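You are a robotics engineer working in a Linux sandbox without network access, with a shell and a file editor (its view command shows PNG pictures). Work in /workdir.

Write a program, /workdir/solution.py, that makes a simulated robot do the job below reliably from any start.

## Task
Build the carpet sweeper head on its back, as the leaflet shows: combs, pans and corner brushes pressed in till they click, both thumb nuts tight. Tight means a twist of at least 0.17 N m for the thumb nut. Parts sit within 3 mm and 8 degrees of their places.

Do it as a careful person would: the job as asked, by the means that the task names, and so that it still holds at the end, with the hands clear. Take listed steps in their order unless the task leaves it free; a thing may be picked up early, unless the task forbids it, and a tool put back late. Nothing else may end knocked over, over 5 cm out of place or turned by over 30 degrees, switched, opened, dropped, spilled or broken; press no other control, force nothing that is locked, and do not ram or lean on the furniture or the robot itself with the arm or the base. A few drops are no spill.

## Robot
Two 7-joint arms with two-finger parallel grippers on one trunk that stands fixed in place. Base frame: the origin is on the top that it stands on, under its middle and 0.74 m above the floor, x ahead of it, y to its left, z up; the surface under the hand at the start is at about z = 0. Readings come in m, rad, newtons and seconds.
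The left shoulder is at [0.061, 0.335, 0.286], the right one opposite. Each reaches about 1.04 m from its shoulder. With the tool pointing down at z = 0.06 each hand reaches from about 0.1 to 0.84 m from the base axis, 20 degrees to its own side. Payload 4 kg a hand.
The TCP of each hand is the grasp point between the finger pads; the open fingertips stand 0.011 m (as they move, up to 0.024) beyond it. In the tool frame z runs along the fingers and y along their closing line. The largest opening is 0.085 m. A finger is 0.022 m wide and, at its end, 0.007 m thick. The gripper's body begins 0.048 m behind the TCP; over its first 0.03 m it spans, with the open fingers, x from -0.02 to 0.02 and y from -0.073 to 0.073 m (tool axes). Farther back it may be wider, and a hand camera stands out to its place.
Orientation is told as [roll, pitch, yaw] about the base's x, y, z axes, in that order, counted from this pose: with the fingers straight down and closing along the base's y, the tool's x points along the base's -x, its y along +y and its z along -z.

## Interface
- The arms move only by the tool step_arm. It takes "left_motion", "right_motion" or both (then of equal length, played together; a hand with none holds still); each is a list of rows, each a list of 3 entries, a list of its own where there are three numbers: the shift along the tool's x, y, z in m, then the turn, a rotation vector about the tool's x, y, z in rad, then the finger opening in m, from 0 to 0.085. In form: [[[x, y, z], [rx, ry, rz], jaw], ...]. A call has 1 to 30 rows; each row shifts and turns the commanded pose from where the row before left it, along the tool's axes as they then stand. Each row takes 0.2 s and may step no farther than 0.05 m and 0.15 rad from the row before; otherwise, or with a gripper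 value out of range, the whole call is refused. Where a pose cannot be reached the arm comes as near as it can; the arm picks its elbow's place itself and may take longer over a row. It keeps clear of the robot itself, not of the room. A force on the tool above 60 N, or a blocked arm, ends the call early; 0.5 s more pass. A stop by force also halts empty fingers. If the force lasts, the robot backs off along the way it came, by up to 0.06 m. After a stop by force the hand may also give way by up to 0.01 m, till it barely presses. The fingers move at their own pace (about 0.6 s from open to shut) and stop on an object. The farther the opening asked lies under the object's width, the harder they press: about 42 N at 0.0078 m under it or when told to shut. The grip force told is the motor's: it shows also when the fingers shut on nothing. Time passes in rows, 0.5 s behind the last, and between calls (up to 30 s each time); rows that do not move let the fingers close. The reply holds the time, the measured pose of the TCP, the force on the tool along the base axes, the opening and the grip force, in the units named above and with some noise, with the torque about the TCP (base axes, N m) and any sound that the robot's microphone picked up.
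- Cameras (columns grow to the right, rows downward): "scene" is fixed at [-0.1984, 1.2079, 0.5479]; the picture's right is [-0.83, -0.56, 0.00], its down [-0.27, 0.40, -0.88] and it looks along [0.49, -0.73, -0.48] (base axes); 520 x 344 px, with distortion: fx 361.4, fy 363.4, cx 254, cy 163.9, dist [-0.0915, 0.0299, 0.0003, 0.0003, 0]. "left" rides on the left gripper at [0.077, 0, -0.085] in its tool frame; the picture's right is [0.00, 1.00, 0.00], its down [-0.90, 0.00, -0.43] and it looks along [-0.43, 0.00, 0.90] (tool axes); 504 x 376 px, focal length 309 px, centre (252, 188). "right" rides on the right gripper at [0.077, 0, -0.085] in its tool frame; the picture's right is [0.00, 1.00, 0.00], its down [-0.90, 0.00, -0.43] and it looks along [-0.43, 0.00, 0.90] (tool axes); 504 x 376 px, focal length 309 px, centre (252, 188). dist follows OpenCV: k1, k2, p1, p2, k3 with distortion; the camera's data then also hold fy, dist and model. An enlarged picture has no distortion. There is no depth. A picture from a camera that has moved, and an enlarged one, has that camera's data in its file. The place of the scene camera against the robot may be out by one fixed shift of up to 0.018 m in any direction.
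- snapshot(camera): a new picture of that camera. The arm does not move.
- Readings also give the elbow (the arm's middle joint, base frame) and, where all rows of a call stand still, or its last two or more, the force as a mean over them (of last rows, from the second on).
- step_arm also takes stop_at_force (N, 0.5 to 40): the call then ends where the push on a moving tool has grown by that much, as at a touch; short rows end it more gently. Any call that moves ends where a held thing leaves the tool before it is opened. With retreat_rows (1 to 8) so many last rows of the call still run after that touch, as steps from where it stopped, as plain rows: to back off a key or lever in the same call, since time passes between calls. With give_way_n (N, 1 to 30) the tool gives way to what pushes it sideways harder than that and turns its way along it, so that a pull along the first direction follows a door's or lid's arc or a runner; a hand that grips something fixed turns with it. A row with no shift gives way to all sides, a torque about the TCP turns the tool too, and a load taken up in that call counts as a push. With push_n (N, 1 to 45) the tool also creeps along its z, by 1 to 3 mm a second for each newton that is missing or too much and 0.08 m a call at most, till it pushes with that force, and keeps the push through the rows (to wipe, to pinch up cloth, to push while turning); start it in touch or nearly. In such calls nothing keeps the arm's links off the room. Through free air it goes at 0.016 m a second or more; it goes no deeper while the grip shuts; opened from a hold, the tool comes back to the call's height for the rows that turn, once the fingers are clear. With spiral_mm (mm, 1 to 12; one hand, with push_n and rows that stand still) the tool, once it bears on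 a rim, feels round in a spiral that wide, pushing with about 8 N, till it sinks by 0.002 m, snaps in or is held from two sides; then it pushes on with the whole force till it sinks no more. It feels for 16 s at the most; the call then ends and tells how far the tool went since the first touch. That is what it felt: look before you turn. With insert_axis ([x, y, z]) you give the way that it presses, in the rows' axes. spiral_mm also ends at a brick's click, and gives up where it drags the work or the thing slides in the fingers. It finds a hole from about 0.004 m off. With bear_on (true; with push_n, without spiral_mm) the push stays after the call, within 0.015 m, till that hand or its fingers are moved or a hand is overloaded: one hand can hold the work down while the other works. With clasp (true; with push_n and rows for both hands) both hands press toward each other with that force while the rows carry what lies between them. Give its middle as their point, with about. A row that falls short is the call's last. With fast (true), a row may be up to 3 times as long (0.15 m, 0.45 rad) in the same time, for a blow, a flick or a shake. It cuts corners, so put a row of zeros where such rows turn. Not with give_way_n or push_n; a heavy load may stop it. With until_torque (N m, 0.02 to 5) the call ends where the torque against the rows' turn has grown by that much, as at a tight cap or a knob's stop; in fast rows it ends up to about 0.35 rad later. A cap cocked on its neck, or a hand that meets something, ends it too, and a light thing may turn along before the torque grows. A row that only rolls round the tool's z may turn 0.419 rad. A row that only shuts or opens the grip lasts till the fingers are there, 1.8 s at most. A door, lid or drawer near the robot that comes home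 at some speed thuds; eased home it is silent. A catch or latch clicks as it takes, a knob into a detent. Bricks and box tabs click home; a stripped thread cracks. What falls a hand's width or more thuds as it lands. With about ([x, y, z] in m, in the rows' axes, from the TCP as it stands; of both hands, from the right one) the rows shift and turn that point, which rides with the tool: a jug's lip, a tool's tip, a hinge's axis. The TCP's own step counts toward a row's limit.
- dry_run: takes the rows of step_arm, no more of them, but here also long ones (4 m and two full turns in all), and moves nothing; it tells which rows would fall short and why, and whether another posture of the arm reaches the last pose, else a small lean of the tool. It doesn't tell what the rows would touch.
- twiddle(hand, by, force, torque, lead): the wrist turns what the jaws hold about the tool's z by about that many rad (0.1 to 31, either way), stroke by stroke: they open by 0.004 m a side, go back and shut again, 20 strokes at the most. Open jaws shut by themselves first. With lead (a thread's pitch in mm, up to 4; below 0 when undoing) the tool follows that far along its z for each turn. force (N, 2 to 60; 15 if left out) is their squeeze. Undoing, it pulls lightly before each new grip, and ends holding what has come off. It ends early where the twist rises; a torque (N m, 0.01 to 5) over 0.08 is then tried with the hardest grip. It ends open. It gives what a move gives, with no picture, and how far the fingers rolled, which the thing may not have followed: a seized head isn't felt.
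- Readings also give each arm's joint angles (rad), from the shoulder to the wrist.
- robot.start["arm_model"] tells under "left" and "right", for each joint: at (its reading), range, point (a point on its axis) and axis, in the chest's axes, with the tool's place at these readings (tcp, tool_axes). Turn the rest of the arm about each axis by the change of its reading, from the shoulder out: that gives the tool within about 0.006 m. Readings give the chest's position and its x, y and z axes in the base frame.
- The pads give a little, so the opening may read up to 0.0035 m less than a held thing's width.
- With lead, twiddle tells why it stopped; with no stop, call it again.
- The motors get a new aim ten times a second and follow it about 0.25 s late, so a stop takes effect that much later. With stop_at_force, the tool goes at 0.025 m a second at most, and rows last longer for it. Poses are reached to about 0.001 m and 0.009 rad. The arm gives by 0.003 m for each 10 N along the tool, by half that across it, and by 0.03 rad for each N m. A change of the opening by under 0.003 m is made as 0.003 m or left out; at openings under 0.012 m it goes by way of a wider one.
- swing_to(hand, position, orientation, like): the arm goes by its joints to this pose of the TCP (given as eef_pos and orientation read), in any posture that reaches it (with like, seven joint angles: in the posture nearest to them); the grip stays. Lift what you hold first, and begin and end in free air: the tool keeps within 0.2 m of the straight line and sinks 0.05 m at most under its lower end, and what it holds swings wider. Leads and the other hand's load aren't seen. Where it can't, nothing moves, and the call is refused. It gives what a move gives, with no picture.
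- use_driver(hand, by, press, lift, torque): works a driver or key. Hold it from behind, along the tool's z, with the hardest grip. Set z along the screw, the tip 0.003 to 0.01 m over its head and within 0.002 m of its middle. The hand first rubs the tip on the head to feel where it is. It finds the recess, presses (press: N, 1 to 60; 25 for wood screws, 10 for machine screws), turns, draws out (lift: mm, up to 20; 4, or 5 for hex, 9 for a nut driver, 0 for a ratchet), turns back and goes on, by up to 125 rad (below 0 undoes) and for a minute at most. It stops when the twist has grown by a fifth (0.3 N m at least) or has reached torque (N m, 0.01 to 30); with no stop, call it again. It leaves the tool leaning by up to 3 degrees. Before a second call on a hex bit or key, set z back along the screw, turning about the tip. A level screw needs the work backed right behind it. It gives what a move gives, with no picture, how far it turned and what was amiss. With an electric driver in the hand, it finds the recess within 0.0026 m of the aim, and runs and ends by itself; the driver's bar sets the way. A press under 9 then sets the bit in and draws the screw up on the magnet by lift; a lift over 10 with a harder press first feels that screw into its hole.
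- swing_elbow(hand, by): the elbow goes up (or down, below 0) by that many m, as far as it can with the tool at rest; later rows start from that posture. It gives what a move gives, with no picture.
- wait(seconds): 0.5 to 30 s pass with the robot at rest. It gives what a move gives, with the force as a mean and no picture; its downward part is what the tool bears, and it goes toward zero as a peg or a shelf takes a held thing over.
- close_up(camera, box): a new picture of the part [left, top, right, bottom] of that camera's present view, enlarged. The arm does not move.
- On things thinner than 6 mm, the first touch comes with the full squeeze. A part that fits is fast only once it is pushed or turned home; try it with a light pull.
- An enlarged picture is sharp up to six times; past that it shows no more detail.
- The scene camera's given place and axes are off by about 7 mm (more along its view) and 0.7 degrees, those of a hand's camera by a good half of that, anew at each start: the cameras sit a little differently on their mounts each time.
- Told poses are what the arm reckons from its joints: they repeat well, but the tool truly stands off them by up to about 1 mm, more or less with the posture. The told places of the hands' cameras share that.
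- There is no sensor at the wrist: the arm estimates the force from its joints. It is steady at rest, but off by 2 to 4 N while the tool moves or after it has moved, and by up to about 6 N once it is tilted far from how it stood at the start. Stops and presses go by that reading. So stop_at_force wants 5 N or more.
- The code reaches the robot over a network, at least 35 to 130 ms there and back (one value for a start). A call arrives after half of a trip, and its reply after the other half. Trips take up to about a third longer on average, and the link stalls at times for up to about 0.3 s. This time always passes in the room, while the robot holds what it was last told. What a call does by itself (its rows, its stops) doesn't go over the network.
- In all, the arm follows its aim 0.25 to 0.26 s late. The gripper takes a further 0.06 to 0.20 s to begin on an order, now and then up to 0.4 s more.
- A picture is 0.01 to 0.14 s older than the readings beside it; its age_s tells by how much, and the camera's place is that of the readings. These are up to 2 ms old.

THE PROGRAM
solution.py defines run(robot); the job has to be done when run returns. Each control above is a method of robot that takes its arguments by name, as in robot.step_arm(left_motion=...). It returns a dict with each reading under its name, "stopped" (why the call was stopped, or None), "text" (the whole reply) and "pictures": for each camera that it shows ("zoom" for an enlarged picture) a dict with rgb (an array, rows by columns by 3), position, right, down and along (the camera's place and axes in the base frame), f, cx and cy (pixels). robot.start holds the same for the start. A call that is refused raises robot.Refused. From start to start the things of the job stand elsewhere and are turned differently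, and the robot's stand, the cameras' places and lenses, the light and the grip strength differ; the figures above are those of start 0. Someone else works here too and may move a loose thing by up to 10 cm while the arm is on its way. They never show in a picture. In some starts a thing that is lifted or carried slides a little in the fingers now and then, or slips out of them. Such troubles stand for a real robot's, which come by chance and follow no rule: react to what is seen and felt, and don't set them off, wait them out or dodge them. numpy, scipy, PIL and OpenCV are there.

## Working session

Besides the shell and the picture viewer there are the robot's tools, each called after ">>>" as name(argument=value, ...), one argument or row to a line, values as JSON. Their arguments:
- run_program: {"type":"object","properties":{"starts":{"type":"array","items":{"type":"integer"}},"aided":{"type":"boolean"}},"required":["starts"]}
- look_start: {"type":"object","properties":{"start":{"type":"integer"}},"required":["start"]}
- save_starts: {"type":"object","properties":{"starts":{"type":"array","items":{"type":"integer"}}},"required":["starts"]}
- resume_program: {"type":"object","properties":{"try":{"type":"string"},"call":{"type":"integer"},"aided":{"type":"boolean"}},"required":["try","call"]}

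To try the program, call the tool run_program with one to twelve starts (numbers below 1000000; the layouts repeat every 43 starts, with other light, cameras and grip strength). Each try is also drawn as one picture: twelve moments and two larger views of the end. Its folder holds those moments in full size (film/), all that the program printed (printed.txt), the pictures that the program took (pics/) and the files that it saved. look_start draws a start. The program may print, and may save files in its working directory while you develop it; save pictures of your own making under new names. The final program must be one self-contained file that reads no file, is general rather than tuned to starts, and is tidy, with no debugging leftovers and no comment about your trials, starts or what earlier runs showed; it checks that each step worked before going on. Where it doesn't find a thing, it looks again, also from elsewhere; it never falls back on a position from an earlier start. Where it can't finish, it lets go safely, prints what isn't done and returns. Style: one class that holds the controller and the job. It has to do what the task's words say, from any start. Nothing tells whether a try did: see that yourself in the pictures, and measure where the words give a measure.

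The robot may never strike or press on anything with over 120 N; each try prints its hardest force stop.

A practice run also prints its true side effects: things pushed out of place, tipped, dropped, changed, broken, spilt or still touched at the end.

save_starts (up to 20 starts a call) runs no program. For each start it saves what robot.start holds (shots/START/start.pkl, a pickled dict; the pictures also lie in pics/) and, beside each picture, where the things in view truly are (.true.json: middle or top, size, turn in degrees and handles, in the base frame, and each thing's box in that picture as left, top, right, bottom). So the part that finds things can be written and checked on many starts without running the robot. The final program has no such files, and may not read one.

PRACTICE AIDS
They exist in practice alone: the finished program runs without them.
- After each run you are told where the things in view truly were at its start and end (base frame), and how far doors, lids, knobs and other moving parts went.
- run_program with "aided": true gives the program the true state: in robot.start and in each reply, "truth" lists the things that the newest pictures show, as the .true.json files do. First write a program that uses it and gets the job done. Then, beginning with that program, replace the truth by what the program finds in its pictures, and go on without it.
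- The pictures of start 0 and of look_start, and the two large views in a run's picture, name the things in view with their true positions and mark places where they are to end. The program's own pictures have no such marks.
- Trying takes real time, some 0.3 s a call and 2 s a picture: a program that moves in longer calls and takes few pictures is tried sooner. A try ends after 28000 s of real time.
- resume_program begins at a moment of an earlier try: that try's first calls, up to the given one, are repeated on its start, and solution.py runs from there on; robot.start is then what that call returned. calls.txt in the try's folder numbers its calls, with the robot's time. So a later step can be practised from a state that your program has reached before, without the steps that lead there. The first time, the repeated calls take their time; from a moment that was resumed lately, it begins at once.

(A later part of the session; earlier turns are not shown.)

```bash
cd /workdir; cat src/3_vision.py src/4_finding.py
```

```text
# ---------------------------------------------------------------- pictures

def make_view(picture, tool, mount, opening):
    image = cv2.GaussianBlur(picture["rgb"].astype(np.float32), (0, 0), 0.7)
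    return Record(image=image, tool=tool, camera=tool @ mount, f=picture["f"], masks={},
                  centre=np.array([picture["cx"], picture["cy"]]) - 0.5,
                  hand=(gripper(round(opening / MM)).shape, tool))


def project(view, points):
    local = (points - view.camera[:3, 3]) @ view.camera[:3, :3]
    return local[..., :2] / np.maximum(local[..., 2:], 0.01) * view.f + view.centre


def rays(view, pixels):
    flat = (pixels - view.centre) / view.f
    return np.c_[flat, np.ones(len(flat))] @ view.camera[:3, :3].T


def on_level(view, pixels, z):
    """Where the pixels' rays meet the level z."""
    way, eye = rays(view, pixels), view.camera[:3, 3]
    return eye + way * ((z - eye[2]) / np.minimum(way[:, 2:], -0.05))


def in_frame(view, pixels, border=3):
    return ((pixels > border) & (pixels < np.array(view.image.shape[1::-1]) - 1 - border)).all(-1)


def sample(image, pixels, outside=None):
    border = cv2.BORDER_REPLICATE if outside is None else cv2.BORDER_CONSTANT
    return cv2.remap(image, np.clip(pixels, -9, 9999).astype(np.float32), None, cv2.INTER_LINEAR,
                     borderMode=border, borderValue=outside or 0)


def covered(view, points, blockers, grow=1.2 * MM):
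    """Whether each point is hidden by one of the (shape, pose) pairs."""
    hidden = np.zeros(len(points), bool)
    for shape, frame in blockers:
        back = inv(frame)
        hidden |= crosses(shape, apply(back, points), apply(back, view.camera[:3, 3]), grow)
    return hidden


def depth_map(view, solids, grow=0.0):
    """For each pixel, the depth of the nearest of the (shape, pose) pairs; infinite where there is none."""
    rows, columns = view.image.shape[:2]
    grid = np.mgrid[1:rows:3, 1:columns:3][::-1].transpose(1, 2, 0)
    eye, ways = view.camera[:3, 3], rays(view, grid.reshape(-1, 2))
    depth = np.full(len(ways), np.inf)
    for shape, frame in solids:
        near = norm(np.cross(ways, frame[:3, 3] - eye), axis=1) < (shape.radius + grow) * norm(ways, axis=1)
        enter = passages(shape, apply(inv(frame), [eye]), apply(inv(frame), eye + ways[near]), grow)[0]
        depth[near] = np.minimum(depth[near], np.where(enter > 0, enter, np.inf).min(1))
    return cv2.resize(depth.reshape(grid.shape[:2]).astype(np.float32), (columns, rows),
                      interpolation=cv2.INTER_NEAREST)


def colour_mask(view, colour):
    """1 where the picture has that colour, 0 where it has not, and NaN behind the fingers."""
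    if not view.masks:
        image = view.image
        light = image.max(2)
        plain = (light - image.min(2) < 0.3 * light) & (light > 0.7 * np.percentile(light, 70))
        grey = np.median(image[plain], axis=0) if plain.sum() > 500 else np.full(3, 140.0)
        tint = (image / grey).astype(np.float32)
        hue, strength, value = cv2.split(cv2.cvtColor(tint, cv2.COLOR_RGB2HSV))
        vivid = strength * value > 0.05
        around = cv2.morphologyEx(cv2.blur(value, (3, 3)), cv2.MORPH_CLOSE, patch(view, 0.045))
        red = vivid & ((hue < 14) | (hue > 340)) & (strength > 0.38)
        green = (hue > 75) & (hue < 170) & (strength > 0.17) & (strength * value > 0.035)
        excess_green, nearby = np.maximum(tint[..., 1] - tint[..., [0, 2]].max(2), 0), np.ones((11, 11))
        fingers = np.isfinite(depth_map(view, [view.hand], 1.5 * MM))
        masks = {
            "red": red | (strength > 0.3) & cv2.morphologyEx(np.uint8(red), cv2.MORPH_CLOSE, patch(view, 0.12)),
            "yellow": vivid & (hue > 36) & (hue < 68) & (strength > np.clip(1.5 - value, 0.16, 0.55)),
            "wood": vivid & (hue > 15) & (hue < 43) & (strength > 0.27),
            "green": green,
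            "greenness": 1.5 * excess_green / (cv2.dilate(excess_green, nearby)
                                               + 0.06 * cv2.dilate(value, nearby) + 0.01),
            "tufted": cv2.morphologyEx(green | speckled(view, value, strength < 0.45, green),
                                       cv2.MORPH_CLOSE, disc(view, 0.008)),
            "blue": vivid & (hue > 195) & (hue < 235) & (strength > 0.38),
            "dark": (value < 0.62 * around) & (strength * value < 0.13),
            "inked": (strength > 0.3) | (value < 0.6 * around),
            "bare": (strength < 0.22) & (value > 0.7 * around),
            "bristly": solidified((mottling(value, disc(view, 0.007), 0.02) > 0.22)
                                  & (hue > 8) & (hue < 42) & (strength > 0.25),
                                  disc(view, 0.005), disc(view, 0.014)),
            "grey": solidified(edged(view, value) & (strength < 0.22) & (value > 0.25 * around),
                               disc(view, 0), disc(view, 0.007))}
        view.masks = {name: np.where(fingers, np.nan, mask).astype(np.float32) for name, mask in masks.items()}
    return view.masks[colour]


def patch(view, width, form=cv2.MORPH_RECT):
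    """A square of pixels that is about that wide on the table."""
    return cv2.getStructuringElement(form, (max(3, int(width * view.f / view.camera[2, 3]) | 1),) * 2)


def disc(view, width):
    return patch(view, width, cv2.MORPH_ELLIPSE)


def speckled(view, value, pale, body):
    """Where the picture is speckled as by tufts of bristles, on a body or not; from afar they show as corners only."""
    if view.camera[2, 3] > 0.31:
        speckle = np.sqrt(np.abs(cv2.cornerMinEigenVal(value, 5))) > 0.028 * (cv2.blur(value, (5, 5)) + 0.05)
        return cv2.erode(cv2.morphologyEx(np.uint8(speckle & pale), cv2.MORPH_OPEN, disc(view, 0.016)), disc(view, 0))
    least = np.where(cv2.dilate(np.uint8(body), disc(view, 0.036)), 0.1, 0.2)
    tufts = pale & (mottling(value, disc(view, 0.005), 0.07) > least)
    return solidified(tufts | body, disc(view, 0.003), disc(view, 0.01))


def mottling(value, grain, floor):
    """How strongly light and dark alternate within the size of that grain."""
    high, low = (cv2.morphologyEx(value, way, grain) for way in (cv2.MORPH_CLOSE, cv2.MORPH_OPEN))
    return (high - low) / (high + floor)


def edged(view, value):
    """Where sharp edges lie close together, as they do on a wheel but not on the table of the same colour."""
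    detail = np.abs(value - cv2.GaussianBlur(value, (0, 0), 1.6))
    sharp = detail > np.maximum(0.022 * (value + 0.15), 5 * np.percentile(detail, 35))
    return cv2.erode(solidified(sharp, disc(view, 0.014), disc(view, 0.008)), np.ones((3, 3)))


def solidified(mask, gaps, specks):
    """The mask with gaps of one size filled and specks of another taken away."""
    return cv2.morphologyEx(cv2.morphologyEx(np.uint8(mask), cv2.MORPH_CLOSE, gaps), cv2.MORPH_OPEN, specks)


def search(score, spread, count=1000, rounds=4):
    """Random search around zero that narrows down on the best trials; score(trials, fineness)."""
    random = np.random.default_rng(1)
    best = np.zeros((1, len(spread)))
    for k in range(rounds):
        noise = random.normal(size=(count, len(spread))) * spread * (0.6 * 0.45 ** k if k else 1.2)
        trials = np.r_[best, best[random.integers(len(best), size=count)] + noise]
        scores = score(trials, 0.5 ** k)
        best = trials[np.argsort(-scores)[:max(3, 24 >> k)]]
    return best[0], scores.max()


def visible_edges(shape, frame, view, blockers, outline):
    """Points on the edges of a solid or a tracing that are in sight, and the direction across each edge."""
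    eye = apply(inv(frame), view.camera[:3, 3])
    is_tracing = not hasattr(shape, "middle")
    points, tangents = (shape.points, shape.tangents) if is_tracing else edges_seen(shape, eye)
    keep = in_frame(view, project(view, apply(frame, points)))
    keep[keep] = ~covered(view, apply(frame, points[keep]), blockers)
    points, across = points[keep], np.cross(tangents[keep], points[keep] - eye)
    across /= norm(across, axis=1, keepdims=True) + 1e-12
    if outline and not is_tracing:
        ahead, back = (crosses(shape, points + s * 0.7 * MM * across, eye, behind=True) for s in (1, -1))
        points, across = points[ahead != back], (across * np.where(ahead, -1, 1)[:, None])[ahead != back]
    return apply(frame, points), across @ frame[:3, :3].T


def edge_model(shape, frame, view, about, blockers, outline):
    """The model's visible edge points in the picture: pixels, normals, their change with the pose, px per m."""
    world, across = visible_edges(shape, frame, view, blockers, outline)
    normals = (across @ view.camera[:3, :3])[:, :2]
    length = norm(normals, axis=1, keepdims=True) + 1e-9
    scale = view.f / ((world - view.camera[:3, 3]) @ view.camera[:3, 2:3]) / length
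    local = across @ about[:3, :3]
    slopes = np.c_[local, np.cross(apply(inv(about), world), local)] * scale
    return project(view, world), normals / length, slopes, scale[:, 0]


def edge_profiles(image, pixels, normals, offsets):
    """Contrast across each edge point at these offsets; in a mask, the fall from inside to outside."""
    image = image if image.ndim == 3 else cv2.GaussianBlur(image, (3, 3), 0.8)
    step = offsets[1] - offsets[0]
    line = np.r_[offsets[0] - step, offsets, offsets[-1] + step]
    spots = pixels[:, None] + line[:, None] * normals[:, None]
    along = (normals[:, ::-1] * [1, -1])[:, None]
    values = sum(sample(image, spots + k * along) for k in (-1.7, 0, 1.7)) / 3
    fall = values[:, :-2] - values[:, 2:]
    return norm(fall, axis=2) if image.ndim == 3 else 60 * np.maximum(np.nan_to_num(fall), 0)


def edge_peaks(image, pixels, normals):
    """Strength and offset of the edges that cross each normal near its point."""
    offsets = np.arange(-7, 7.1, 0.5)
    contrast = edge_profiles(image, pixels, normals, offsets)
    left, middle, right = contrast[:, :-2], contrast[:, 1:-1], contrast[:, 2:]
    return (middle * ((middle >= left) & (middle >= right) & (middle > 3)),
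            offsets[1:-1] + 0.25 * (right - left) / np.maximum(2 * middle - left - right, 1e-3))


def nearest_edges(peaks, places, expected, slack):
    """For each point, the strength of the best edge near the expected offset, and how far it lies from there."""
    misses = np.clip(places - expected[:, None], -20, 20)
    pick = np.arange(len(peaks)), (np.sqrt(peaks) * np.exp(-(misses / slack[:, None]) ** 2)).argmax(1)
    return peaks[pick], np.where(peaks[pick] > 0, misses[pick], 0)


def trace(shape, frame, view, blockers):
    """A tracing of a thing: all the edges that the picture shows on it, laid onto its solid."""
    slopes = np.stack([cv2.Sobel(view.image, -1, 1, 0), cv2.Sobel(view.image, -1, 0, 1)], -1)
    rows, columns = np.nonzero(cv2.Canny(*np.moveaxis(slopes, -1, 0).astype(np.int16).copy(), 25, 50, L2gradient=True))
    pixels, slopes = np.c_[columns, rows].astype(float), slopes[rows, columns]
    normals = slopes[np.arange(len(rows)), norm(slopes, axis=2).argmax(1)]
    normals /= norm(normals, axis=1, keepdims=True)
    misses = nearest_edges(*edge_peaks(view.image, pixels, normals), 0 * rows, 1 + 0 * rows)[1]
    way, eye = rays(view, pixels + misses[:, None] * normals), view.camera[:3, 3]
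    depth = np.fmin.reduce(passages(shape, apply(inv(frame), [eye]), apply(inv(frame), eye + way), 0.6 * MM)[0], 1)
    points, tangents = eye + way * depth[:, None], np.cross(way, normals @ view.camera[:3, :2].T)
    keep = np.isfinite(depth) & (np.abs(misses) < 1)
    keep[keep] = ~covered(view, points[keep], [view.hand, *blockers])
    return Record(points=apply(inv(frame), points[keep]), tangents=tangents[keep] @ frame[:3, :3])


def align(shape, frame, views, spread, about=None, blockers=(), colour=None):
    """Fit a model's edges to one picture or several, or its outline to where they show a colour.

    spread is the doubt about the pose: three shifts and three turns in the frame about.
    Gives the fitted pose and the share of the model's edge points that lie on an edge (NaN if too few show).
    Edges in the rarest direction count extra, so that the ends of a long part hold it lengthwise.
    """
    about = pose(frame[:3, 3]) if about is None else about
    images = [colour_mask(view, colour) if colour else view.image for view in views]
    spread, change, share = np.array(spread, float), np.zeros(6), 0.0

    def moved():
        return about @ pose(change[:3], change[3:]) @ inv(about) @ frame

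    for doubt in (1.0, 0.25, 0.0):
        models = [edge_model(shape, moved(), view, about, [view.hand, *blockers], bool(colour)) for view in views]
        scans = [(image, *model[:2]) for image, model in zip(images, models) if len(model[0])]
        _, normals, slopes, scale = map(np.concatenate, zip(*models))
        if len(normals) < 15:
            return frame, np.nan
        rare = (normals @ np.linalg.eigh(normals.T @ normals)[1][:, 0]) ** 4 + 1e-9
        weights = 1 + rare / rare.mean()
        if np.percentile(norm(slopes * spread * doubt, axis=1), 90) > 1:
            change += best_overlay(scans, slopes, weights, spread, doubt, change)
        if doubt < 1:
            change, hits = snap_to_edges(scans, slopes, scale, spread, change)
            share = np.average(hits, weights=weights)
    return moved(), share


def best_overlay(scans, slopes, weights, spread, doubt, change):
    """The change of pose that lays the most edge points on contrast."""
    some = slice(None, None, 1 + len(slopes) // 500)
    slopes, weights = slopes[some], np.float32(weights[some] / weights[some].sum())
    wander = np.percentile(norm(slopes * spread * doubt, axis=1), 90)
    step = max(1.0, wander / 20)
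    count = int(3 * wander / step) + 4
    contrast = np.vstack([edge_profiles(*scan, step * np.arange(-count, count + 1)) for scan in scans])[some]
    contrast = (contrast / (contrast + 25)).astype(np.float32)
    starts = np.arange(len(slopes)) * (2 * count + 1)

    def score(trials, fineness):
        width = int(0.3 * wander * fineness / step) | 1
        table = cv2.blur(cv2.dilate(contrast, np.ones((1, width), np.uint8)), (width, 1))
        table[:, [0, -1]] = 0
        index = np.clip(trials @ slopes.T / step + count + 0.5, 0, 2 * count).astype(int)
        return table.ravel()[index + starts] @ weights - 0.003 * (((change + trials) / spread) ** 2).sum(1)

    return search(score, spread * doubt)[0]


def snap_to_edges(scans, slopes, scale, spread, start):
    """Robust least squares on the nearest strong edges. Gives the change of pose, and which points lie on an edge."""
    peaks, places = map(np.vstack, zip(*(edge_peaks(*scan) for scan in scans)))
    tolerance = np.maximum(0.7, 0.3 * MM * scale)
    change = start.copy()
    for slack in (3, 2, 1.5, 1, 1, 1):
        strength, miss = nearest_edges(peaks, places, slopes @ (change - start), 2 * slack * tolerance)
        weight = strength / (strength + 10) / (1 + (miss / (slack * tolerance)) ** 2) / tolerance ** 2
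< truncated lines 274-358 >
... SKINS[kind])[:, :2]
    away = cKDTree(outline).query(ground[:, :2])[0]
    return apply(rest, shape.filling), ground[(away > 0.004) & (away < 0.011)][:60]


def shown_share(view, points):
    """The share of the points that lie in the picture and not behind the fingers."""
    return np.isfinite(sample(colour_mask(view, "red"), project(view, points)[None], outside=np.nan)).mean()


def sightings(kind, views, tilts, others, near=None, within=0.0):
    """Things of a kind that rest on the table beside the others, the likeliest first.

    With near, only those within that distance of this pose.
    """
    shape, colour, random, found = SHAPES[kind], COLOURS[kind], np.random.default_rng(2), []
    size = np.sort(shape.high - shape.low)
    for view in views:
        mask = cv2.morphologyEx(np.uint8(colour_mask(view, colour) == 1), cv2.MORPH_CLOSE,
                                patch(view, 0.018 if kind == "rack" else 0.004))
        count, labels, stats, _ = cv2.connectedComponentsWithStats(mask)
        areas = stats[:, cv2.CC_STAT_AREA] * (view.camera[2, 3] / view.f) ** 2 / (size[1] * size[2])
        for label in np.flatnonzero((areas > 0.08) & (areas < 12) & (np.arange(count) > 0)):
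            pixels = random.permutation(np.argwhere(labels == label)[:, ::-1])[:500]
            spots = on_level(view, pixels, size[0] / 2)
            spots = spots[~covered(view, spots, bulks(others), grow=0.002)]
            if near is not None:
                spots = spots[norm(spots[:, :2] - near[:2, 3], axis=1) < within + shape.radius]
            for _ in range(3):
                spots = spots[~covered(view, spots, bulks(found), grow=0.006)]
                if areas[label] * len(spots) < (0.2 if areas[label] > 0.5 else 0.06) * len(pixels):
                    break
                thing = max((fit for tilt in tilts for fit in fit_blob(kind, views, tilt, spots, random)),
                            key=lambda fit: fit.quality, default=None)
                if thing is None or thing.quality < 0.3:
                    break
                found.append(thing)
    found = [thing for thing in found if near is None or gap(thing.frame, near) < within]
    found = [thing for thing in found if stands_free(thing, views, others)]
    found.sort(key=lambda thing: -thing.quality)
    return [a for k, a in enumerate(found) if not any(overlap(a, b) for b in found[:k])]


def stands_free(thing, views, others):
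    """Whether a sighting is more than a piece of some other thing."""
    points = apply(thing.frame, SHAPES[thing.kind].filling)
    return not any(overlap(thing, other, -0.002) for other in others) and any(
        shown_share(view, points) > 0.3 and covered(view, points, bulks(others)).mean() < 0.5 for view in views)


def overlap(a, b, grow=0.004):
    points = apply(inv(b.frame) @ a.frame, SHAPES[a.kind].filling)
    return np.mean(distance(BULKS[b.kind], points) < grow) > 0.15


def bulks(things):
    return [(BULKS[thing.kind], thing.frame) for thing in things]


def fit_blob(kind, views, tilt, spots, random):
    """Lay a resting thing over the spots of a coloured blob, in each way that gives about the same outline."""
    shape, colour = SHAPES[kind], COLOURS[kind]
    shares = [shown_share(view, spots) for view in views]
    views = [views[k] for k in np.argsort(shares)[::-1][:3] if shares[k] > 0]
    trials = np.c_[spots[random.integers(len(spots), size=700), :2], random.uniform(-PI, PI, 700)]
    turns = (0, PI / 2) if kind == "housing" else (0, PI) if 0 < tilt < PI else (0,)
    for place, score in best_places(views, colour, *probes(kind, tilt), trials,
                                    (0.15 * shape.radius,) * 2 + (0.12,), np.outer(turns, (0, 0, 1))):
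        if score > 0.35:
            frame = place @ resting(kind, tilt)
            shown = [shown_share(view, apply(frame, shape.filling)) for view in views]
            fits = [measure(kind, frame, view, 2.5, [(SHAPES[part], at) for part, at in contents(kind, frame)])
                    for view, share in zip(views, shown) if share >= 0.9 * max(shown)]
            frame, quality = max(fits, key=lambda fit: np.nan_to_num(fit[1]))
            yield Record(kind=kind, frame=frame, quality=np.nan_to_num(quality) * likeness(kind, frame, views))


def measure(kind, frame, view, doubt, blockers):
    """Fit a resting thing, first to its colour's outline and then to its edges; gives pose and share of edges."""
    spread = np.multiply(ON_TABLE, (doubt, doubt, 1, 1, 1, doubt))
    frame, outline = align(BULKS[kind], frame, [view], spread, None, blockers, COLOURS[kind])
    frame, edges = fit_edges(kind, frame, [view], np.multiply(ON_TABLE, 0.5), blockers)
    weight = {"wheel": 0, "roller": 0, "housing": 0.3}.get(kind, 0.5)
    return frame, edges if np.isnan(outline) else weight * outline + (1 - weight) * edges


def fit_edges(kind, frame, views, spread, blockers, about=None):
    """Fit a thing to its edges; a brush to the outline of its green body or, where its tufts hide that, to theirs."""
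    if kind != "brush":
        return align(SHAPES[kind], frame, views, spread, about, blockers)
    eyes = apply(inv(frame), [view.camera[:3, 3] for view in views])
    oblique = [view for view, eye in zip(views, eyes) if eye[2] < 0.96 * norm(eye)]
    if oblique:
        return align(SHAPES[kind], frame, oblique, spread, about, blockers, "greenness")
    return align(BULKS[kind], frame, views, spread, about, blockers, "tufted")


def best_fit(kind, guesses, view, blockers, about=None, margin=0.0):
    """Of the fits from several guesses, each a pose and its spread, the one that has the most edges in place.

    A later guess has to win by that margin.
    """
    fits = [fit_edges(kind, frame, [view], spread, blockers, about) for frame, spread in guesses]
    return fits[max(range(len(fits)), key=lambda k: fits[k][1] - margin * k)]


def likeness(kind, frame, views):
    """How well the colours within a thing's outline bear it out, from 0 to 1."""
    filling = apply(frame, SHAPES[kind].filling)[None]
    share = coverage(views, COLOURS[kind], filling)[0]
    if kind == "brush":
        share *= min(1, 0.6 + 4 * max(coverage([view], "green", filling)[0] for view in views))
        share *= min(1, 1.3 - coverage(views, "dark", filling)[0])
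    return share


def evidence(kind, view, things):
    """What a picture shows of that kind's colour beside the known things, in blobs, and how far these things are."""
    alike = [thing for thing in things if thing.kind not in SHAPES or thing.kind in (kind, *ALIKE.get(kind, ()))]
    known = solidified(np.isfinite(depth_map(view, bulks(alike), 0.002)), disc(view, 0.02), disc(view, 0))
    mask = np.where(known, np.nan, colour_mask(view, COLOURS[kind]))
    count, labels = cv2.connectedComponents(solidified(mask == 1, disc(view, 0.004), disc(view, 0)))
    size = np.sort(SHAPES[kind].high - SHAPES[kind].low)
    blobs = [np.argwhere(labels == label)[:, ::-1] for label in range(1, count)]
    blobs = [blob for blob in blobs if len(blob) * (view.camera[2, 3] / view.f) ** 2 > 0.1 * size[0] * size[2]]
    return Record(view=view, mask=mask, blobs=blobs, depth=np.minimum(depth_map(view, bulks(things), -0.001), 9),
                  outside=cv2.distanceTransform(np.uint8(mask == 0), cv2.DIST_L2, 3))


def blob_near(seen, point, reach):
    """The pixels of those blobs whose middles lie about within reach of a point."""
    eye = seen.view.camera[:3, 3]
    away = np.array([norm(blob.mean(0) - project(seen.view, point)) * norm(point - eye) / seen.view.f
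                     for blob in seen.blobs])
    return np.vstack([np.zeros((0, 2))] + [blob for blob, far in zip(seen.blobs, away) if far < reach])


def misfit(kind, frames, seen, blob, tolerance):
    """For each pose, how much of the part would show where its colour doesn't, plus how much of the blob is left."""
    view, cloud = seen.view, SHAPES[kind].filling
    points = cloud @ frames[:, :3, :3].transpose(0, 2, 1) + frames[:, None, :3, 3]
    pixels, depth = project(view, points).astype(np.float32), (points - view.camera[:3, 3]) @ view.camera[:3, 2]
    scale = depth.mean(1, keepdims=True) / view.f / tolerance
    astray = sample(seen.outside, pixels, outside=0) * (depth < sample(seen.depth, pixels)) * scale
    some = blob[::1 + len(blob) // 50].astype(np.float32)
    spare = np.sqrt(np.maximum(((pixels ** 2).sum(2)[..., None] - 2 * pixels @ some.T).min(1)
                               + (some ** 2).sum(1), 0)) * scale
    return (2 * (astray / (1 + astray)).mean(1) + (spare / (3 + spare)).sum(1) / max(1, len(some))
            + np.maximum(0.001 - points[..., 2].min(1), 0) / (10 * tolerance))


def outlined(kind, sights, starts, rounds):
    """From these poses, narrow down on the one at which a part best covers the blobs of (evidence, blob) pairs."""
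    random, shape = np.random.default_rng(4), SHAPES[kind]
    middle, frames = shift(*shape.filling.mean(0)), starts
    extent = norm(np.cross(np.eye(3)[:, None], shape.filling - middle[:3, 3]), axis=2).max(1)
    for step in 0.0008 * 1.45 ** np.arange(rounds)[::-1]:
        costs = sum(misfit(kind, frames, *sight, 2 * step) for sight in sights)
        frames = frames[np.argsort(costs)[:3 + int(2500 * step)]]
        noise = np.tile(np.eye(4), (400, 1, 1))
        noise[:, :3, :3] = Rotation.from_rotvec(random.normal(size=(400, 3)) * step / extent).as_matrix()
        noise[:, :3, 3] = random.normal(size=(400, 3)) * 0.6 * step
        frames = np.r_[frames, random.choice(frames, 400) @ middle @ noise @ inv(middle)]
    return frames[0]


def first_guesses(kind, point):
    """Poses of a part around a point, half of them nearly level."""
    random, shape = np.random.default_rng(5), SHAPES[kind]
    angles = random.uniform(-PI, PI, (2000, 3))
    angles[:1000, :2] = np.round(angles[:1000, :2] * (2 / PI, 0.3)) * PI / 2
    frames = np.tile(np.eye(4), (len(angles), 1, 1))
    frames[:, :3, :3] = Rotation.from_euler("xyz", angles).as_matrix()
    frames[:, :3, 3] = point + random.normal(size=angles.shape) * (0.2 * shape.radius, 0.2 * shape.radius, 0.015)
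    return frames @ shift(*-shape.filling.mean(0))


def agreement(kind, frame, sights):
    """How well a part at that pose and the blobs cover each other, from 0 to 1."""
    shares, shape = [], SHAPES[kind]
    for seen, blob in sights:
        view, points = seen.view, apply(frame, shape.filling)
        pixels, eye = project(view, points)[None], view.camera[:3, 3]
        shown = (points - eye) @ view.camera[:3, 2] < sample(seen.depth, pixels)[0]
        inside = sample(seen.mask.astype(np.float32), pixels, outside=np.nan)[0, shown]
        ends = apply(inv(frame), eye + rays(view, blob[::1 + len(blob) // 200]))
        explained = crosses(BULKS[kind], ends, apply(inv(frame), eye), 0.0015)
        shares.append((np.nansum(inside) / max(15, np.isfinite(inside).sum(), 0.7 * len(inside)),
                       explained.sum() / max(1, len(ends))))
    return np.mean(shares, axis=0).prod()


def strays(kind, view, things):
    """Places where a picture may show a part of that kind that is none of the things, each with its likelihood."""
    seen = evidence(kind, view, things)
    for blob in sorted(seen.blobs, key=len, reverse=True)[:8]:
        point = on_level(view, blob, 0.025).mean(0)
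        sights = [(seen, blob_near(seen, point, 0.1 if kind == "roller" else 0.002))]
        frame = outlined(kind, sights, first_guesses(kind, point)[::2], 6)
        edges = fit_edges(kind, frame, [view], np.multiply(PROPPED, 2), bulks(things))[1]
        yield Record(frame=pose(point), quality=(np.nan_to_num(edges) + agreement(kind, frame, sights)) / 2)


def identify(kind, views, point, things, niches):
    """The pose of a part near a point, from close pictures: lying on the table, in one of the niches, or propped."""
    def refined(frame, propped):
        spread = np.multiply(PROPPED, 1.5) if propped else ON_TABLE
        frame = fit_edges(kind, frame, views, spread, bulks(things))[0]
        option = new_thing(kind, frame if propped else levelled(kind, frame), propped=propped)
        edges = [fit_edges(kind, option.frame, [view], np.divide(spread, 4), bulks(things))[1] for view in views]
        sunk = np.mean(clearance(apply(option.frame, SKINS[kind]), things) < -0.001)
        option.quality = (np.mean(np.nan_to_num(edges)) + agreement(kind, option.frame, sights)) / 2 - 2 * sunk
        option.rank = (option.quality + 0.02 * option.frame[2, 2] - 0.06 * propped
                       + right_way_up(kind, option.frame, views))
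        return option

    shape, middle, options = SHAPES[kind], shift(*SHAPES[kind].filling.mean(0)), []
    sights = [(seen, blob_near(seen, point, shape.radius + 0.012))
              for seen in (evidence(kind, view, things) for view in views)]
    rough = outlined(kind, sights, first_guesses(kind, point), 9)
    for turn in VARIANTS[kind]:
        frame = outlined(kind, sights, (rough @ middle @ turn @ inv(middle))[None], 1 if kind == "wheel" else 5)
        options.append(refined(max(frame @ FLIPS[kind], key=lambda flipped: flipped[2, 2]), True))
        options.append(refined(laid_flat(kind, options[-1].frame), False))
    options += [refined(niche.frame, True) for niche in niches if gap(niche.frame @ middle, rough @ middle) < 0.02]
    best = max(options, key=lambda option: option.rank)
    found = min((niche for niche in niches if niche.base and apart(kind, niche.frame, best.frame) < 0.0022),
                key=lambda niche: apart(kind, niche.frame, best.frame), default=best)
    found.quality = best.quality
    return found


def right_way_up(kind, frame, views):
    """A bonus for a brush whose body lies where the green is; it shows mostly green only from below."""
    if kind != "brush":
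        return 0
    filling = SHAPES[kind].filling
    body, tufts = (coverage(views, "green", apply(frame, filling[side * (filling[:, 2] - 0.01) > 0])[None])[0]
                   for side in BOTH)
    return 0.3 * (body - tufts + frame[2, 2] * (0.65 - (body + tufts) / 2))


def find_leaflet(views, housing):
    """The leaflet stands behind the housing; its nine red drawings give its place."""
    def face(across, up):
        return np.array([(-0.097 + 0.55 * u, a, 0.835 * u) for a in across for u in up])

    columns = (-0.135, 0, 0.135)
    drawings = face([y + d for y in columns for d in (-0.025, 0, 0.025)],
                    [u + d for u in (0.047, 0.122, 0.214) for d in (-0.008, 0.008)])
    margins = np.r_[face((-0.205, -0.069, 0.069, 0.205), np.linspace(0.01, 0.26, 8)),
                    face(np.linspace(-0.2, 0.2, 9), (0.003, 0.085, 0.17, 0.27))]
    behind = np.add((*housing[:2, 3], 0), (0.31, 0, 0))
    trials = np.random.default_rng(3).uniform(-1, 1, (3000, 3)) * (0.15, 0.15, 0.5) + behind
    fits = best_places(views, "inked", drawings, margins, trials, (0.02, 0.02, 0.08), np.outer(columns, (0, 1, 0)))
    return max(fits, key=lambda fit: fit[1])[0]
```

```bash
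cd /workdir; sed -n 268,279p src/3_vision.py; sed -n 1,80p src/4_finding.py
```

```text
    peaks, places = map(np.vstack, zip(*(edge_peaks(*scan) for scan in scans)))
    tolerance = np.maximum(0.7, 0.3 * MM * scale)
    change = start.copy()
    for slack in (3, 2, 1.5, 1, 1, 1):
        strength, miss = nearest_edges(peaks, places, slopes @ (change - start), 2 * slack * tolerance)
        weight = strength / (strength + 10) / (1 + (miss / (slack * tolerance)) ** 2) / tolerance ** 2
        weight *= min(1, 150 / len(slopes))
        change += np.linalg.solve((slopes.T * weight) @ slopes + np.diag(spread ** -2),
                                  slopes.T @ (weight * miss) - change / spread ** 2)
    return change, (strength > 5) & (np.abs(miss) < 1.5 * tolerance)


# ---------------------------------------------------------------- finding things

COLOURS = {"housing": "red", "rack": "wood", "cradle": "wood", "comb": "yellow", "pan": "blue", "wheel": "grey",
           "roller": "bristly", "guard": "dark", "nut": "yellow", "brush": "tufted"}
TILTS = {"comb": (0, 1.728), "brush": (0, PI / 2, PI), "nut": (0, PI / 2, PI)}
ALIKE = {"comb": ("nut",), "nut": ("comb",), "wheel": ("guard", "brush"), "guard": ("wheel", "roller")}
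ON_TABLE = (0.004, 0.004, 0.0005, 0.003, 0.003, 0.03)
PROPPED = (0.002, 0.002, 0.002, 0.05, 0.05, 0.05)


def new_thing(kind, frame, base=None, seat=None, lost=False, propped=False):
    """A thing on the table, on a base or propped anyhow; with its seat, and the places where it was missed."""
    return Record(kind=kind, frame=frame, base=base, seat=seat, lost=lost, propped=propped, mistaken=[])


def resting(kind, tilt=0.0):
    """The pose of a thing that rests on the table at the origin, tipped about its x."""
    points = apply(spin(x=tilt), SKINS[kind])
    low, high = points.min(0), points.max(0)
    return shift(0, -(low[1] + high[1]) / 2, -low[2]) @ spin(x=tilt)


def levelled(kind, frame):
    """The resting pose nearest to that pose."""
    rest = max((resting(kind, s * tilt) for tilt in TILTS.get(kind, [0]) for s in BOTH),
               key=lambda rest: rest[2, :3] @ frame[2, :3])
    return upright(frame @ inv(rest)) @ rest


def laid_flat(kind, frame):
    """The resting pose that a part at that pose, or at one that looks the same, is nearest to."""
    return min((levelled(kind, same) for same in frame @ SYMMETRIES[kind]), key=lambda flat: apart(kind, flat, frame))


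def apart(kind, a, b):
    """How far a part at one pose stands out from itself at another."""
    return distance(BULKS[kind], apply(inv(a) @ b, SKINS[kind][::7])).max()


def contents(kind, frame):
    """Kind and pose of the parts that a full holder bears."""
    if kind == "rack":
        return [("wheel", frame @ shift(x * MM, 0, 0.030)) for x in RACK_SLOTS]
    return [("roller", frame @ shift(0, s * 0.036, 0.028)) for s in BOTH if kind == "cradle"]


def placed(trials, points):
    """The points, turned and shifted on the table by each trial (x, y, yaw)."""
    flat = (points[:, 0] + 1j * points[:, 1]) * np.exp(1j * trials[:, 2:]) + trials[:, :1] + 1j * trials[:, 1:2]
    return np.stack([flat.real, flat.imag, np.broadcast_to(points[:, 2], flat.shape)], -1)


def coverage(views, colour, points):
    """For each set of points, the share of their sightings that show the colour."""
    total = count = 0
    for view in views:
        values = sample(colour_mask(view, colour), project(view, points), outside=np.nan)
        total, count = total + np.nansum(values, -1), count + np.isfinite(values).sum(-1)
    return total / np.maximum(count, 0.8 * points.shape[-2])


def best_places(views, colour, inside, outside, trials, spread, offsets):
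    """Near the best trial, with each of the offsets, the place where only the inside points show the colour."""
    def score(some):
        return coverage(views, colour, placed(some, inside)) - 0.7 * coverage(views, colour, placed(some, outside))

    for start in trials[score(trials).argmax()] + offsets:
        change, best = search(lambda some, _: score(start + some), np.array(spread), count=200)
        x, y, yaw = start + change
        yield pose((x, y, 0), (0, 0, yaw)), best


@lru_cache(maxsize=None)
def probes(kind, tilt):
    """Points within a resting thing, and points on the table around it."""
    rest, shape = resting(kind, tilt), SHAPES[kind]
    reach = shape.radius + 0.02
    ground = np.random.default_rng(0).uniform((-reach, -reach, 0), (reach, reach, 0), (4000, 3))
    outline = apply(rest, SKINS[kind])[:, :2]
    away = cKDTree(outline).query(ground[:, :2])[0]
```

```bash
cd /workdir; sed -n 1,400p src/6_builder.py
```

```text
class Trouble(Exception):
    """A step went wrong and may be tried again."""


class Refusal(Trouble):
    """The robot refused a call."""


class SweeperBuilder:
    """Drives both arms, keeps track of the things on the table, and does the job."""

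    def __init__(self, robot):
        self.robot, self.state, self.sounds = robot, robot.start, ""
        self.jaw = dict.fromkeys(HANDS, OPEN)
        self.mount = dict.fromkeys(HANDS, NOMINAL_MOUNT)
        self.held = dict.fromkeys(HANDS)
        self.things, self.overview, self.shunned = [new_thing("robot", np.eye(4))], [], []
        self.housing = self.home = None

    # ------------------------------------------------------------ moving

    def ask(self, control, **arguments):
        try:
            reply = getattr(self.robot, control)(**arguments)
        except self.robot.Refused as refusal:
            raise Refusal(f"{control} was refused: {refusal}") from None
        self.sounds += str(reply.get("heard", ""))
        return reply

    def call(self, control, **arguments):
        """Use a control that gives readings, and notice a part that has left the fingers. Gives why it stopped."""
        self.state = self.ask(control, **arguments)
        for hand, part in self.held.items():
            if part and self.jaw[hand] == 0 and self.opening(hand) < 0.4 * part.width:
                self.give_up_hold(hand, self.tool(hand) @ part.tool_part)
                self.lose(part, f"slipped out of the {hand} hand")
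        return self.state["stopped"] or ("out of reach" if "out of reach" in self.state["text"] else None)

    def tool(self, hand):
        turn = Rotation.from_euler("xyz", self.state[f"{hand}_orientation"]).as_rotvec()
        return pose(self.state[f"{hand}_eef_pos"], turn) @ READING_ZERO

    def opening(self, hand):
        return self.state[f"{hand}_opening"]

    def force(self, hand):
        return np.array(self.state.get(f"{hand}_mean force", self.state[f"{hand}_ft_force"]))

    def rows(self, hand, poses, pace=1.0):
        """Rows that lead the tool from where it stands through these poses."""
        rows, last = [], self.tool(hand)
        for goal in poses:
            step = inv(last) @ goal
            way, turn = step[:3, 3], turn_of(step)
            count = int(max(norm(way) / 0.049, norm(turn) / 0.147) / pace) + 1
            rows += [[(way @ pose(turn=turn * k / count)[:3, :3] / count).tolist(), (turn / count).tolist(),
                      self.jaw[hand]]
                     for k in range(count)]
            last = goal
        return rows

    def move(self, hand, *poses, pace=1.0, rest=0, **options):
        """Go through the poses in straight lines, then rest some rows. Gives the reason if the move was stopped."""
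        rows = self.rows(hand, poses, pace) + [[[0, 0, 0], [0, 0, 0], self.jaw[hand]]] * rest
        for k in range(0, len(rows), 30):
            stopped = self.call("step_arm", **{f"{hand}_motion": rows[k:k + 30]}, **options)
            if stopped:
                return stopped
        return None

    def go(self, hand, *poses, **options):
        """A move through free air."""
        if self.move(hand, *poses, **options):
            raise Trouble(f"the {hand} hand was stopped on its way")

    def settle(self, hand, goal, across=0.0005, along=0.0015):
        """Correct the small rest of a move until the tool reads as standing that near the goal."""
        for gain in (1, 0.7, 0.7, 0.5, 0.5, 0.5):
            miss = inv(self.tool(hand)) @ goal
            if max(norm(miss[:2, 3]), 0.08 * norm(turn_of(miss))) < across and abs(miss[2, 3]) < along:
                return
            self.go(hand, self.tool(hand) @ pose(gain * miss[:3, 3], gain * turn_of(miss)), pace=0.3, rest=1)
        if norm((inv(goal) @ self.tool(hand))[:3, 3]) > 0.003:
            raise Trouble(f"the {hand} hand fell short")

    def feel(self, hand, goal, pace=0.1):
        """Move gently towards the goal. Tells whether the hand met something."""
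        return self.move(hand, goal, pace=pace, stop_at_force=8) is not None

    def bear(self, hand, push, unloaded):
        """Shift the arm's aim so that it bears straight down with that force; unloaded is its reading in the air."""
        self.move(hand, pose((self.force(hand) - unloaded - (0, 0, push)) * GIVE) @ self.tool(hand), rest=3)

    def touch_down(self, hand, depth):
        """Lower the held part until it bears lightly, by that depth at most. Gives the force read before."""
        self.move(hand, rest=3)
        unloaded = self.force(hand)
        if self.feel(hand, shift(z=-depth) @ self.tool(hand), pace=0.04):
            self.bear(hand, 3, unloaded)
        return unloaded

    def set_jaw(self, hand, opening):
        self.jaw[hand] = float(min(opening, OPEN))
        self.move(hand, rest=2)

    def back_off(self, hand, way=0.045, pace=0.25):
        """Draw the hand back along its fingers."""
        self.move(hand, reachable(hand, self.tool(hand) @ shift(z=-way), 0), pace=pace, rest=1)

    def swept(self, hand):
        """Points on the hand and on what it holds, in the tool's frame."""
        part = self.held[hand]
        shape = gripper(round((part.width if part else self.jaw[hand]) / MM))
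        return np.vstack([shape.fingers[::7], shape.links[::3], shape.body]
                         + ([apply(part.tool_part, SKINS[part.kind][::5])] if part else []))

    def aloft(self, hand, tool):
        """That tool pose, raised until the hand and its load are at carrying height."""
        return reachable(hand, shift(z=max(0, CARRY_HEIGHT - apply(tool, self.swept(hand))[:, 2].min())) @ tool)

    def room(self, hand, tool):
        """How far the hand and its load would be from the nearest thing."""
        return clearance(apply(tool, self.swept(hand)), self.placed()).min()

    def clear_path(self, hand, goal):
        """The shortest way to the goal, at carrying height or over it, that is clear and suits the arm; or None."""
        start, unfit = self.aloft(hand, self.tool(hand)), []
        needed = min(0.015, self.room(hand, start) - 0.002, self.room(hand, goal) - 0.002)
        for detour in DETOURS:
            if len(unfit) < 6 and all(norm(np.subtract(detour, other)) > 0.09 for other in unfit):
                path = [start] + [self.aloft(hand, tool) for tool in route(hand, start, goal, *detour)][:-1]
                if all(self.room(hand, tool) > needed for tool in path[::3] + path[1::3] + path[2::3]):
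                    if self.in_reach(hand, path + [goal]):
                        return path + [goal]
                    unfit.append(detour)
        return None

    def travel(self, hand, goal):
        """Go to a pose through free air. If the arm has wound itself up, unfold it and begin again."""
        if not self.held[hand]:
            self.jaw[hand] = OPEN
        for wound in (False, True):
            if wound:
                self.unfold(hand)
            path = self.clear_path(hand, goal)
            if path and not self.move(hand, *path, rest=1):
                return
            if path and self.state["stopped"]:
                raise Trouble(f"the {hand} hand was stopped on its way")
        raise Trouble(f"the {hand} hand has no clear way")

    def in_reach(self, hand, path):
        some = path[:-1:1 + len(path) // 20] + path[-1:]
        return "fall short" not in self.ask("dry_run", **{f"{hand}_motion": self.rows(hand, some, pace=20)})["text"]

    def parked(self, hand):
        return gap(self.tool(hand), lookout(hand, BEARINGS[0])) < 0.03

    def park(self, hand):
        """Take a hand out of the other's way, high on its own side."""
        if not self.parked(hand):
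            self.travel(hand, lookout(hand, BEARINGS[0]))

    def unfold(self, hand):
        """Raise a hand and swing its arm from any posture to a lookout on its own side, elbow up."""
        self.move(hand, shift(-0.03, 0, max(0, 0.38 - self.tool(hand)[2, 3])) @ self.tool(hand))
        here = SIDE[hand] * to_polar(hand, self.tool(hand))[1]
        for bearing in sorted(BEARINGS, key=lambda bearing: abs(bearing - here - 0.8) if self.housing else -bearing):
            goal = lookout(hand, bearing)
            orientation = Rotation.from_matrix((goal @ inv(READING_ZERO))[:3, :3]).as_euler("xyz")
            with suppress(Refusal):
                return self.call("swing_to", hand=hand, position=goal[:3, 3].tolist(), orientation=orientation.tolist(),
                                 like=[-bearing, 0.1, 0, 1.6, 0, 1.0, 0])
        raise Trouble(f"the {hand} arm can't be unfolded")

    def withdraw(self):
        """After trouble, draw the empty hands back from whatever they touch, and lift a held part clear."""
        for hand in sorted(HANDS, key=lambda hand: self.held[hand] is not None):
            if self.held[hand]:
                self.go(hand, self.aloft(hand, self.tool(hand)), pace=0.25)
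            elif not self.parked(hand):
                if self.jaw[hand] == 0:
                    self.set_jaw(hand, max(NARROWEST, self.opening(hand) + 0.006))
                self.move(hand, reachable(hand, self.tool(hand) @ shift(z=-0.045), 0), pace=0.25, stop_at_force=20)

    # ------------------------------------------------------------ what is where

    def add(self, thing):
        self.things.append(thing)
        return thing

    def placed(self, but=None):
        """The things whose places are known."""
        return [thing for thing in self.things
                if thing is not but and not (thing.lost or thing.base and thing.base.lost)]

    def loose(self, kind):
        return [thing for thing in self.things if thing.kind == kind and not thing.seat]

    def vacant(self, seats):
        return [seat for seat in seats if not any(thing.seat is seat for thing in self.things)]

    def relocate(self, thing, frame):
        """Note a thing's new place; what it bears goes along."""
        for rider in self.things:
            if rider.base is thing:
                rider.frame = frame @ inv(thing.frame) @ rider.frame
        thing.frame = frame

    def lose(self, thing, how="is not in its place"):
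        thing.lost, thing.base, thing.seat = True, None, None
        thing.mistaken.append(thing.frame)
        raise Trouble(f"the {thing.kind} {how}")

    # ------------------------------------------------------------ seeing

    def look(self, hand):
        picture = self.ask("snapshot", camera=hand)["pictures"][hand]
        return make_view(picture, self.tool(hand), self.mount[hand], self.opening(hand))

    def look_from(self, hand, tool):
        self.park(OTHER[hand])
        self.travel(hand, tool)
        return self.look(hand)

    def look_at(self, point, distance, earlier=()):
        """A picture of a point from about that distance, and from another side than these views."""
        options = [(cost + 0.5 * self.parked(hand), hand, tool) for hand in HANDS
                   for cost, tool in vantages(hand, point, distance, self.placed(), earlier)]
        for _, hand, tool in sorted(options, key=lambda option: option[0]):
            if self.room(hand, tool) > 0.03:
                return self.look_from(hand, tool)
        raise Trouble("there is no place to look from")

    def blockers(self, view, thing):
        """What may hide a thing in a picture."""
        found = bulks(other for other in self.placed(thing) if gap(other.frame, thing.frame) < 0.25)
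        for hand, part in self.held.items():
            if part and part is not thing:
                found.append((BULKS[part.kind], self.tool(hand) @ part.tool_part))
            if not self.parked(hand) and gap(self.tool(hand), view.tool) > 0:
                found.append((gripper(round(self.opening(hand) / MM)).shape, self.tool(hand)))
        return found

    def calibrate(self, hand, views):
        """Find how the camera sits on the hand from where the open fingers show in its pictures."""
        fingers = Record(**vars(views[0]))
        fingers.image, fingers.camera = np.mean([view.image for view in views], axis=0), NOMINAL_MOUNT
        fingers.hand = OPEN_PADS, shift(z=-1)
        error, _ = align(OPEN_PADS, np.eye(4), [fingers], [0.004] * 3 + [0.007] * 3, NOMINAL_MOUNT)
        self.mount[hand] = inv(error) @ NOMINAL_MOUNT
        for view in views:
            view.camera = view.tool @ self.mount[hand]

    def survey(self):
        """Look over the whole table and find the kit. What isn't seen counts as lost, to be searched for."""
        self.things, self.overview = self.things[:1], []
        for hand in sorted(HANDS, key=lambda hand: -SIDE[hand] * self.tool(hand)[1, 3]):
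            self.unfold(hand)
            self.park(hand)
        for hand in HANDS:
            views = [self.look_from(hand, lookout(hand, bearing)) for bearing in BEARINGS]
            self.calibrate(hand, views)
            self.overview += views
        self.housing, = self.take_stock("housing", 1, shift(x=0.4), 1.2)
        if self.housing.lost:
            self.find_again(self.housing)
        self.home = self.housing.frame
        leaflet = self.add(new_thing("leaflet", find_leaflet(self.overview, self.home)))
        self.add(new_thing("wall", shift(x=leaflet.frame[0, 3])))
        for kind, count in STOCK.items():
            for thing in self.take_stock(kind, count, self.home, 0.5 if count == 1 else 0.75):
                for part, frame in contents(kind, thing.frame):
                    self.add(new_thing(part, frame, base=thing))
        spread = [thing.frame[1, 3] for thing in self.things if thing.kind in SHAPES]
        self.add(new_thing("fence", shift(y=max(spread) + 0.22)))
        self.add(new_thing("fence", shift(y=min(spread) - 0.22) @ spin(z=PI)))

    def take_stock(self, kind, count, near, within):
        found = sightings(kind, self.overview, TILTS[kind] if kind == "comb" else [0], self.placed(), near, within)
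        if kind == "rack":
            found.sort(key=lambda rack: -rack.quality - min(
                likeness(*wheel, self.overview) for wheel in contents(kind, rack.frame)))
        things = [new_thing(kind, sighting.frame) for sighting in found[:count]]
        things += [new_thing(kind, near, lost=True) for _ in range(count - len(things))]
        return [self.add(thing) for thing in things]

    def sweep(self, point):
        """Pictures for a search: one round that point, then of the whole table from the nearest lookouts on."""
        with suppress(Trouble):
            yield self.look_at(point, 0.42)
        posts = [(hand, lookout(hand, bearing, radius))
                 for radius in (0.43, 0.66) for hand in HANDS for bearing in BEARINGS]
        for hand, tool in sorted(posts, key=lambda post: gap(post[1] @ NOMINAL_MOUNT, pose(point))):
            with suppress(Trouble):
                if self.room(hand, tool) > 0.02:
                    yield self.look_from(hand, tool)

    def find_again(self, thing):
        """Search for a lost thing, asking less of a match the longer it takes."""
        def merit(sighting):
            misses = sum(gap(sighting.frame, frame) < 0.01 for frame in thing.mistaken)
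            return sighting.quality - 0.3 * gap(sighting.frame, thing.frame) - 0.07 * misses

        kind, found, examined = thing.kind, [], []
        for count, view in enumerate(self.sweep(thing.frame[:3, 3])):
            if kind in BASES:
                for sighting in sightings(kind, [view], [0], self.placed(), thing.frame, 1.0):
                    frame = min(sighting.frame @ HALF_TURNS, key=lambda at: norm(turn_of(inv(at) @ thing.frame)))
                    found.append(new_thing(kind, frame))
                    found[-1].quality = sighting.quality
            else:
                fresh = [stray for stray in strays(kind, view, self.placed())
                         if merit(stray) > 0.3 and all(gap(stray.frame, frame) > 0.025 for frame in examined)]
                for stray in sorted(fresh, key=merit, reverse=True)[:2]:
                    if max(map(merit, found), default=0) < 0.6:
                        examined.append(stray.frame)
                        with suppress(Trouble):
                            found.append(self.examine(kind, stray.frame[:3, 3]))
            best = max(found, key=merit, default=None)
            if best and merit(best) > 0.52 - 0.015 * count:
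                thing.lost, thing.base, thing.seat, thing.propped = False, best.base, best.seat, best.propped
                return self.relocate(thing, best.frame)
        raise Trouble(f"the {kind} was not found")

    def examine(self, kind, point):
        """Look closely at a point from three sides, and tell how a part of that kind would lie there."""
        views, niches = [], []
        for _ in range(3):
            views.append(self.look_at(point, 0.25, views))
        for base in self.placed():
            if base.kind in BASES and clearance(point[None], [base], table=False)[0] < 0.05:
                view = max(views, key=lambda view: shown_share(view, apply(base.frame, SHAPES[base.kind].filling)))
                frame, share = measure(base.kind, base.frame, view, 1, self.blockers(view, base))
                self.relocate(base, frame if share > 0.5 else base.frame)
                niches += [new_thing(kind, at, base) for part, at in contents(base.kind, base.frame) if part == kind]
        for seat in self.vacant([seat for step in LEAFLET for seat in step if seat.kind == kind]):
            place = self.housing.frame @ seat.place
            if kind in LAID_IN:
                niches.append(new_thing(kind, place, self.housing, seat))
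            elif kind == "nut":
                niches += [new_thing(kind, place @ shift(z=z), self.housing) for z in (0.001, 0.003, 0.005)]
            else:
                niches.append(new_thing(kind, place @ shift(z=0.003), propped=True))
        return identify(kind, views, point, self.placed(), niches)

    def track(self, view, thing):
        """Measure anew a thing that rests on the table, on a base that has just been measured, or anyhow."""
        blockers = self.blockers(view, thing)
        if thing.base:
            frame, quality = fit_edges(thing.kind, thing.frame, [view], ON_BASE, blockers, thing.frame)
        elif thing.propped:
            frame, quality = fit_edges(thing.kind, thing.frame, [view], LEANING, blockers)
        else:
            rest = levelled(thing.kind, thing.frame)
            frame, quality = measure(thing.kind, rest, view, 1, blockers)
            wider, better = measure(thing.kind, rest, view, 4, blockers)
            if better > quality + 0.05:
                frame, quality = wider, better
        if quality < (0.3 if thing.kind == "brush" or thing.propped else 0.4 if thing.base else 0.5):
            self.lose(thing)
        self.relocate(thing, frame if thing.base or thing.propped else levelled(thing.kind, frame))
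        thing.mistaken = []

    def check_housing(self):
        self.track(self.look_at(self.housing.frame[:3, 3], 0.4), self.housing)

    def check_hold(self, hand, view):
        """See by its tracing whether the held part has slid in the fingers, and note where it now lies."""
        part = self.held[hand]
        expected, about = view.tool @ part.tool_part, plumb(view.tool)
        frame, share = align(part.tracing, expected, [view], SLID, about)
        if share < 0.7:
            askew, better = align(part.tracing, expected, [view], ASKEW, about)
            if better > share + 0.08:
                frame, share = askew, better
        if share < 0.35:
            part.regrip = True
            raise Trouble(f"the {part.kind} is not seen as it was gripped")
        part.tool_part = inv(view.tool) @ frame

    # ------------------------------------------------------------ handling parts

    def plan(self, part, seat):
        """How to take a part: so that it can go straight to its seat, or else in the easiest way."""
        kind, others, place = part.kind, self.placed(part), self.housing.frame @ seat.place
        plans = [best_grip(kind, [part.frame, place], others, self.shunned, ways=SEATING[kind])]
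        for hand in HANDS if plans[0].cost > 8 else ():
            plans.append(best_grip(kind, [part.frame], others, self.shunned, [hand]))
            plans[-1].cost += 8 + min(5, best_grip(kind, [place], others, self.shunned,
                                                   [OTHER[hand]], SEATING[kind]).cost)
        return min(plans, key=lambda plan: plan.cost)

    def fetch(self, seats):
        """Pick up the part that is easiest to bring to one of these seats."""
        parts = self.loose(seats[0].kind)
        for part in parts:
            if part.base is self.housing:
                return self.finish_nut(part, seats)
        parts = [part for part in parts if part.propped] or parts
```

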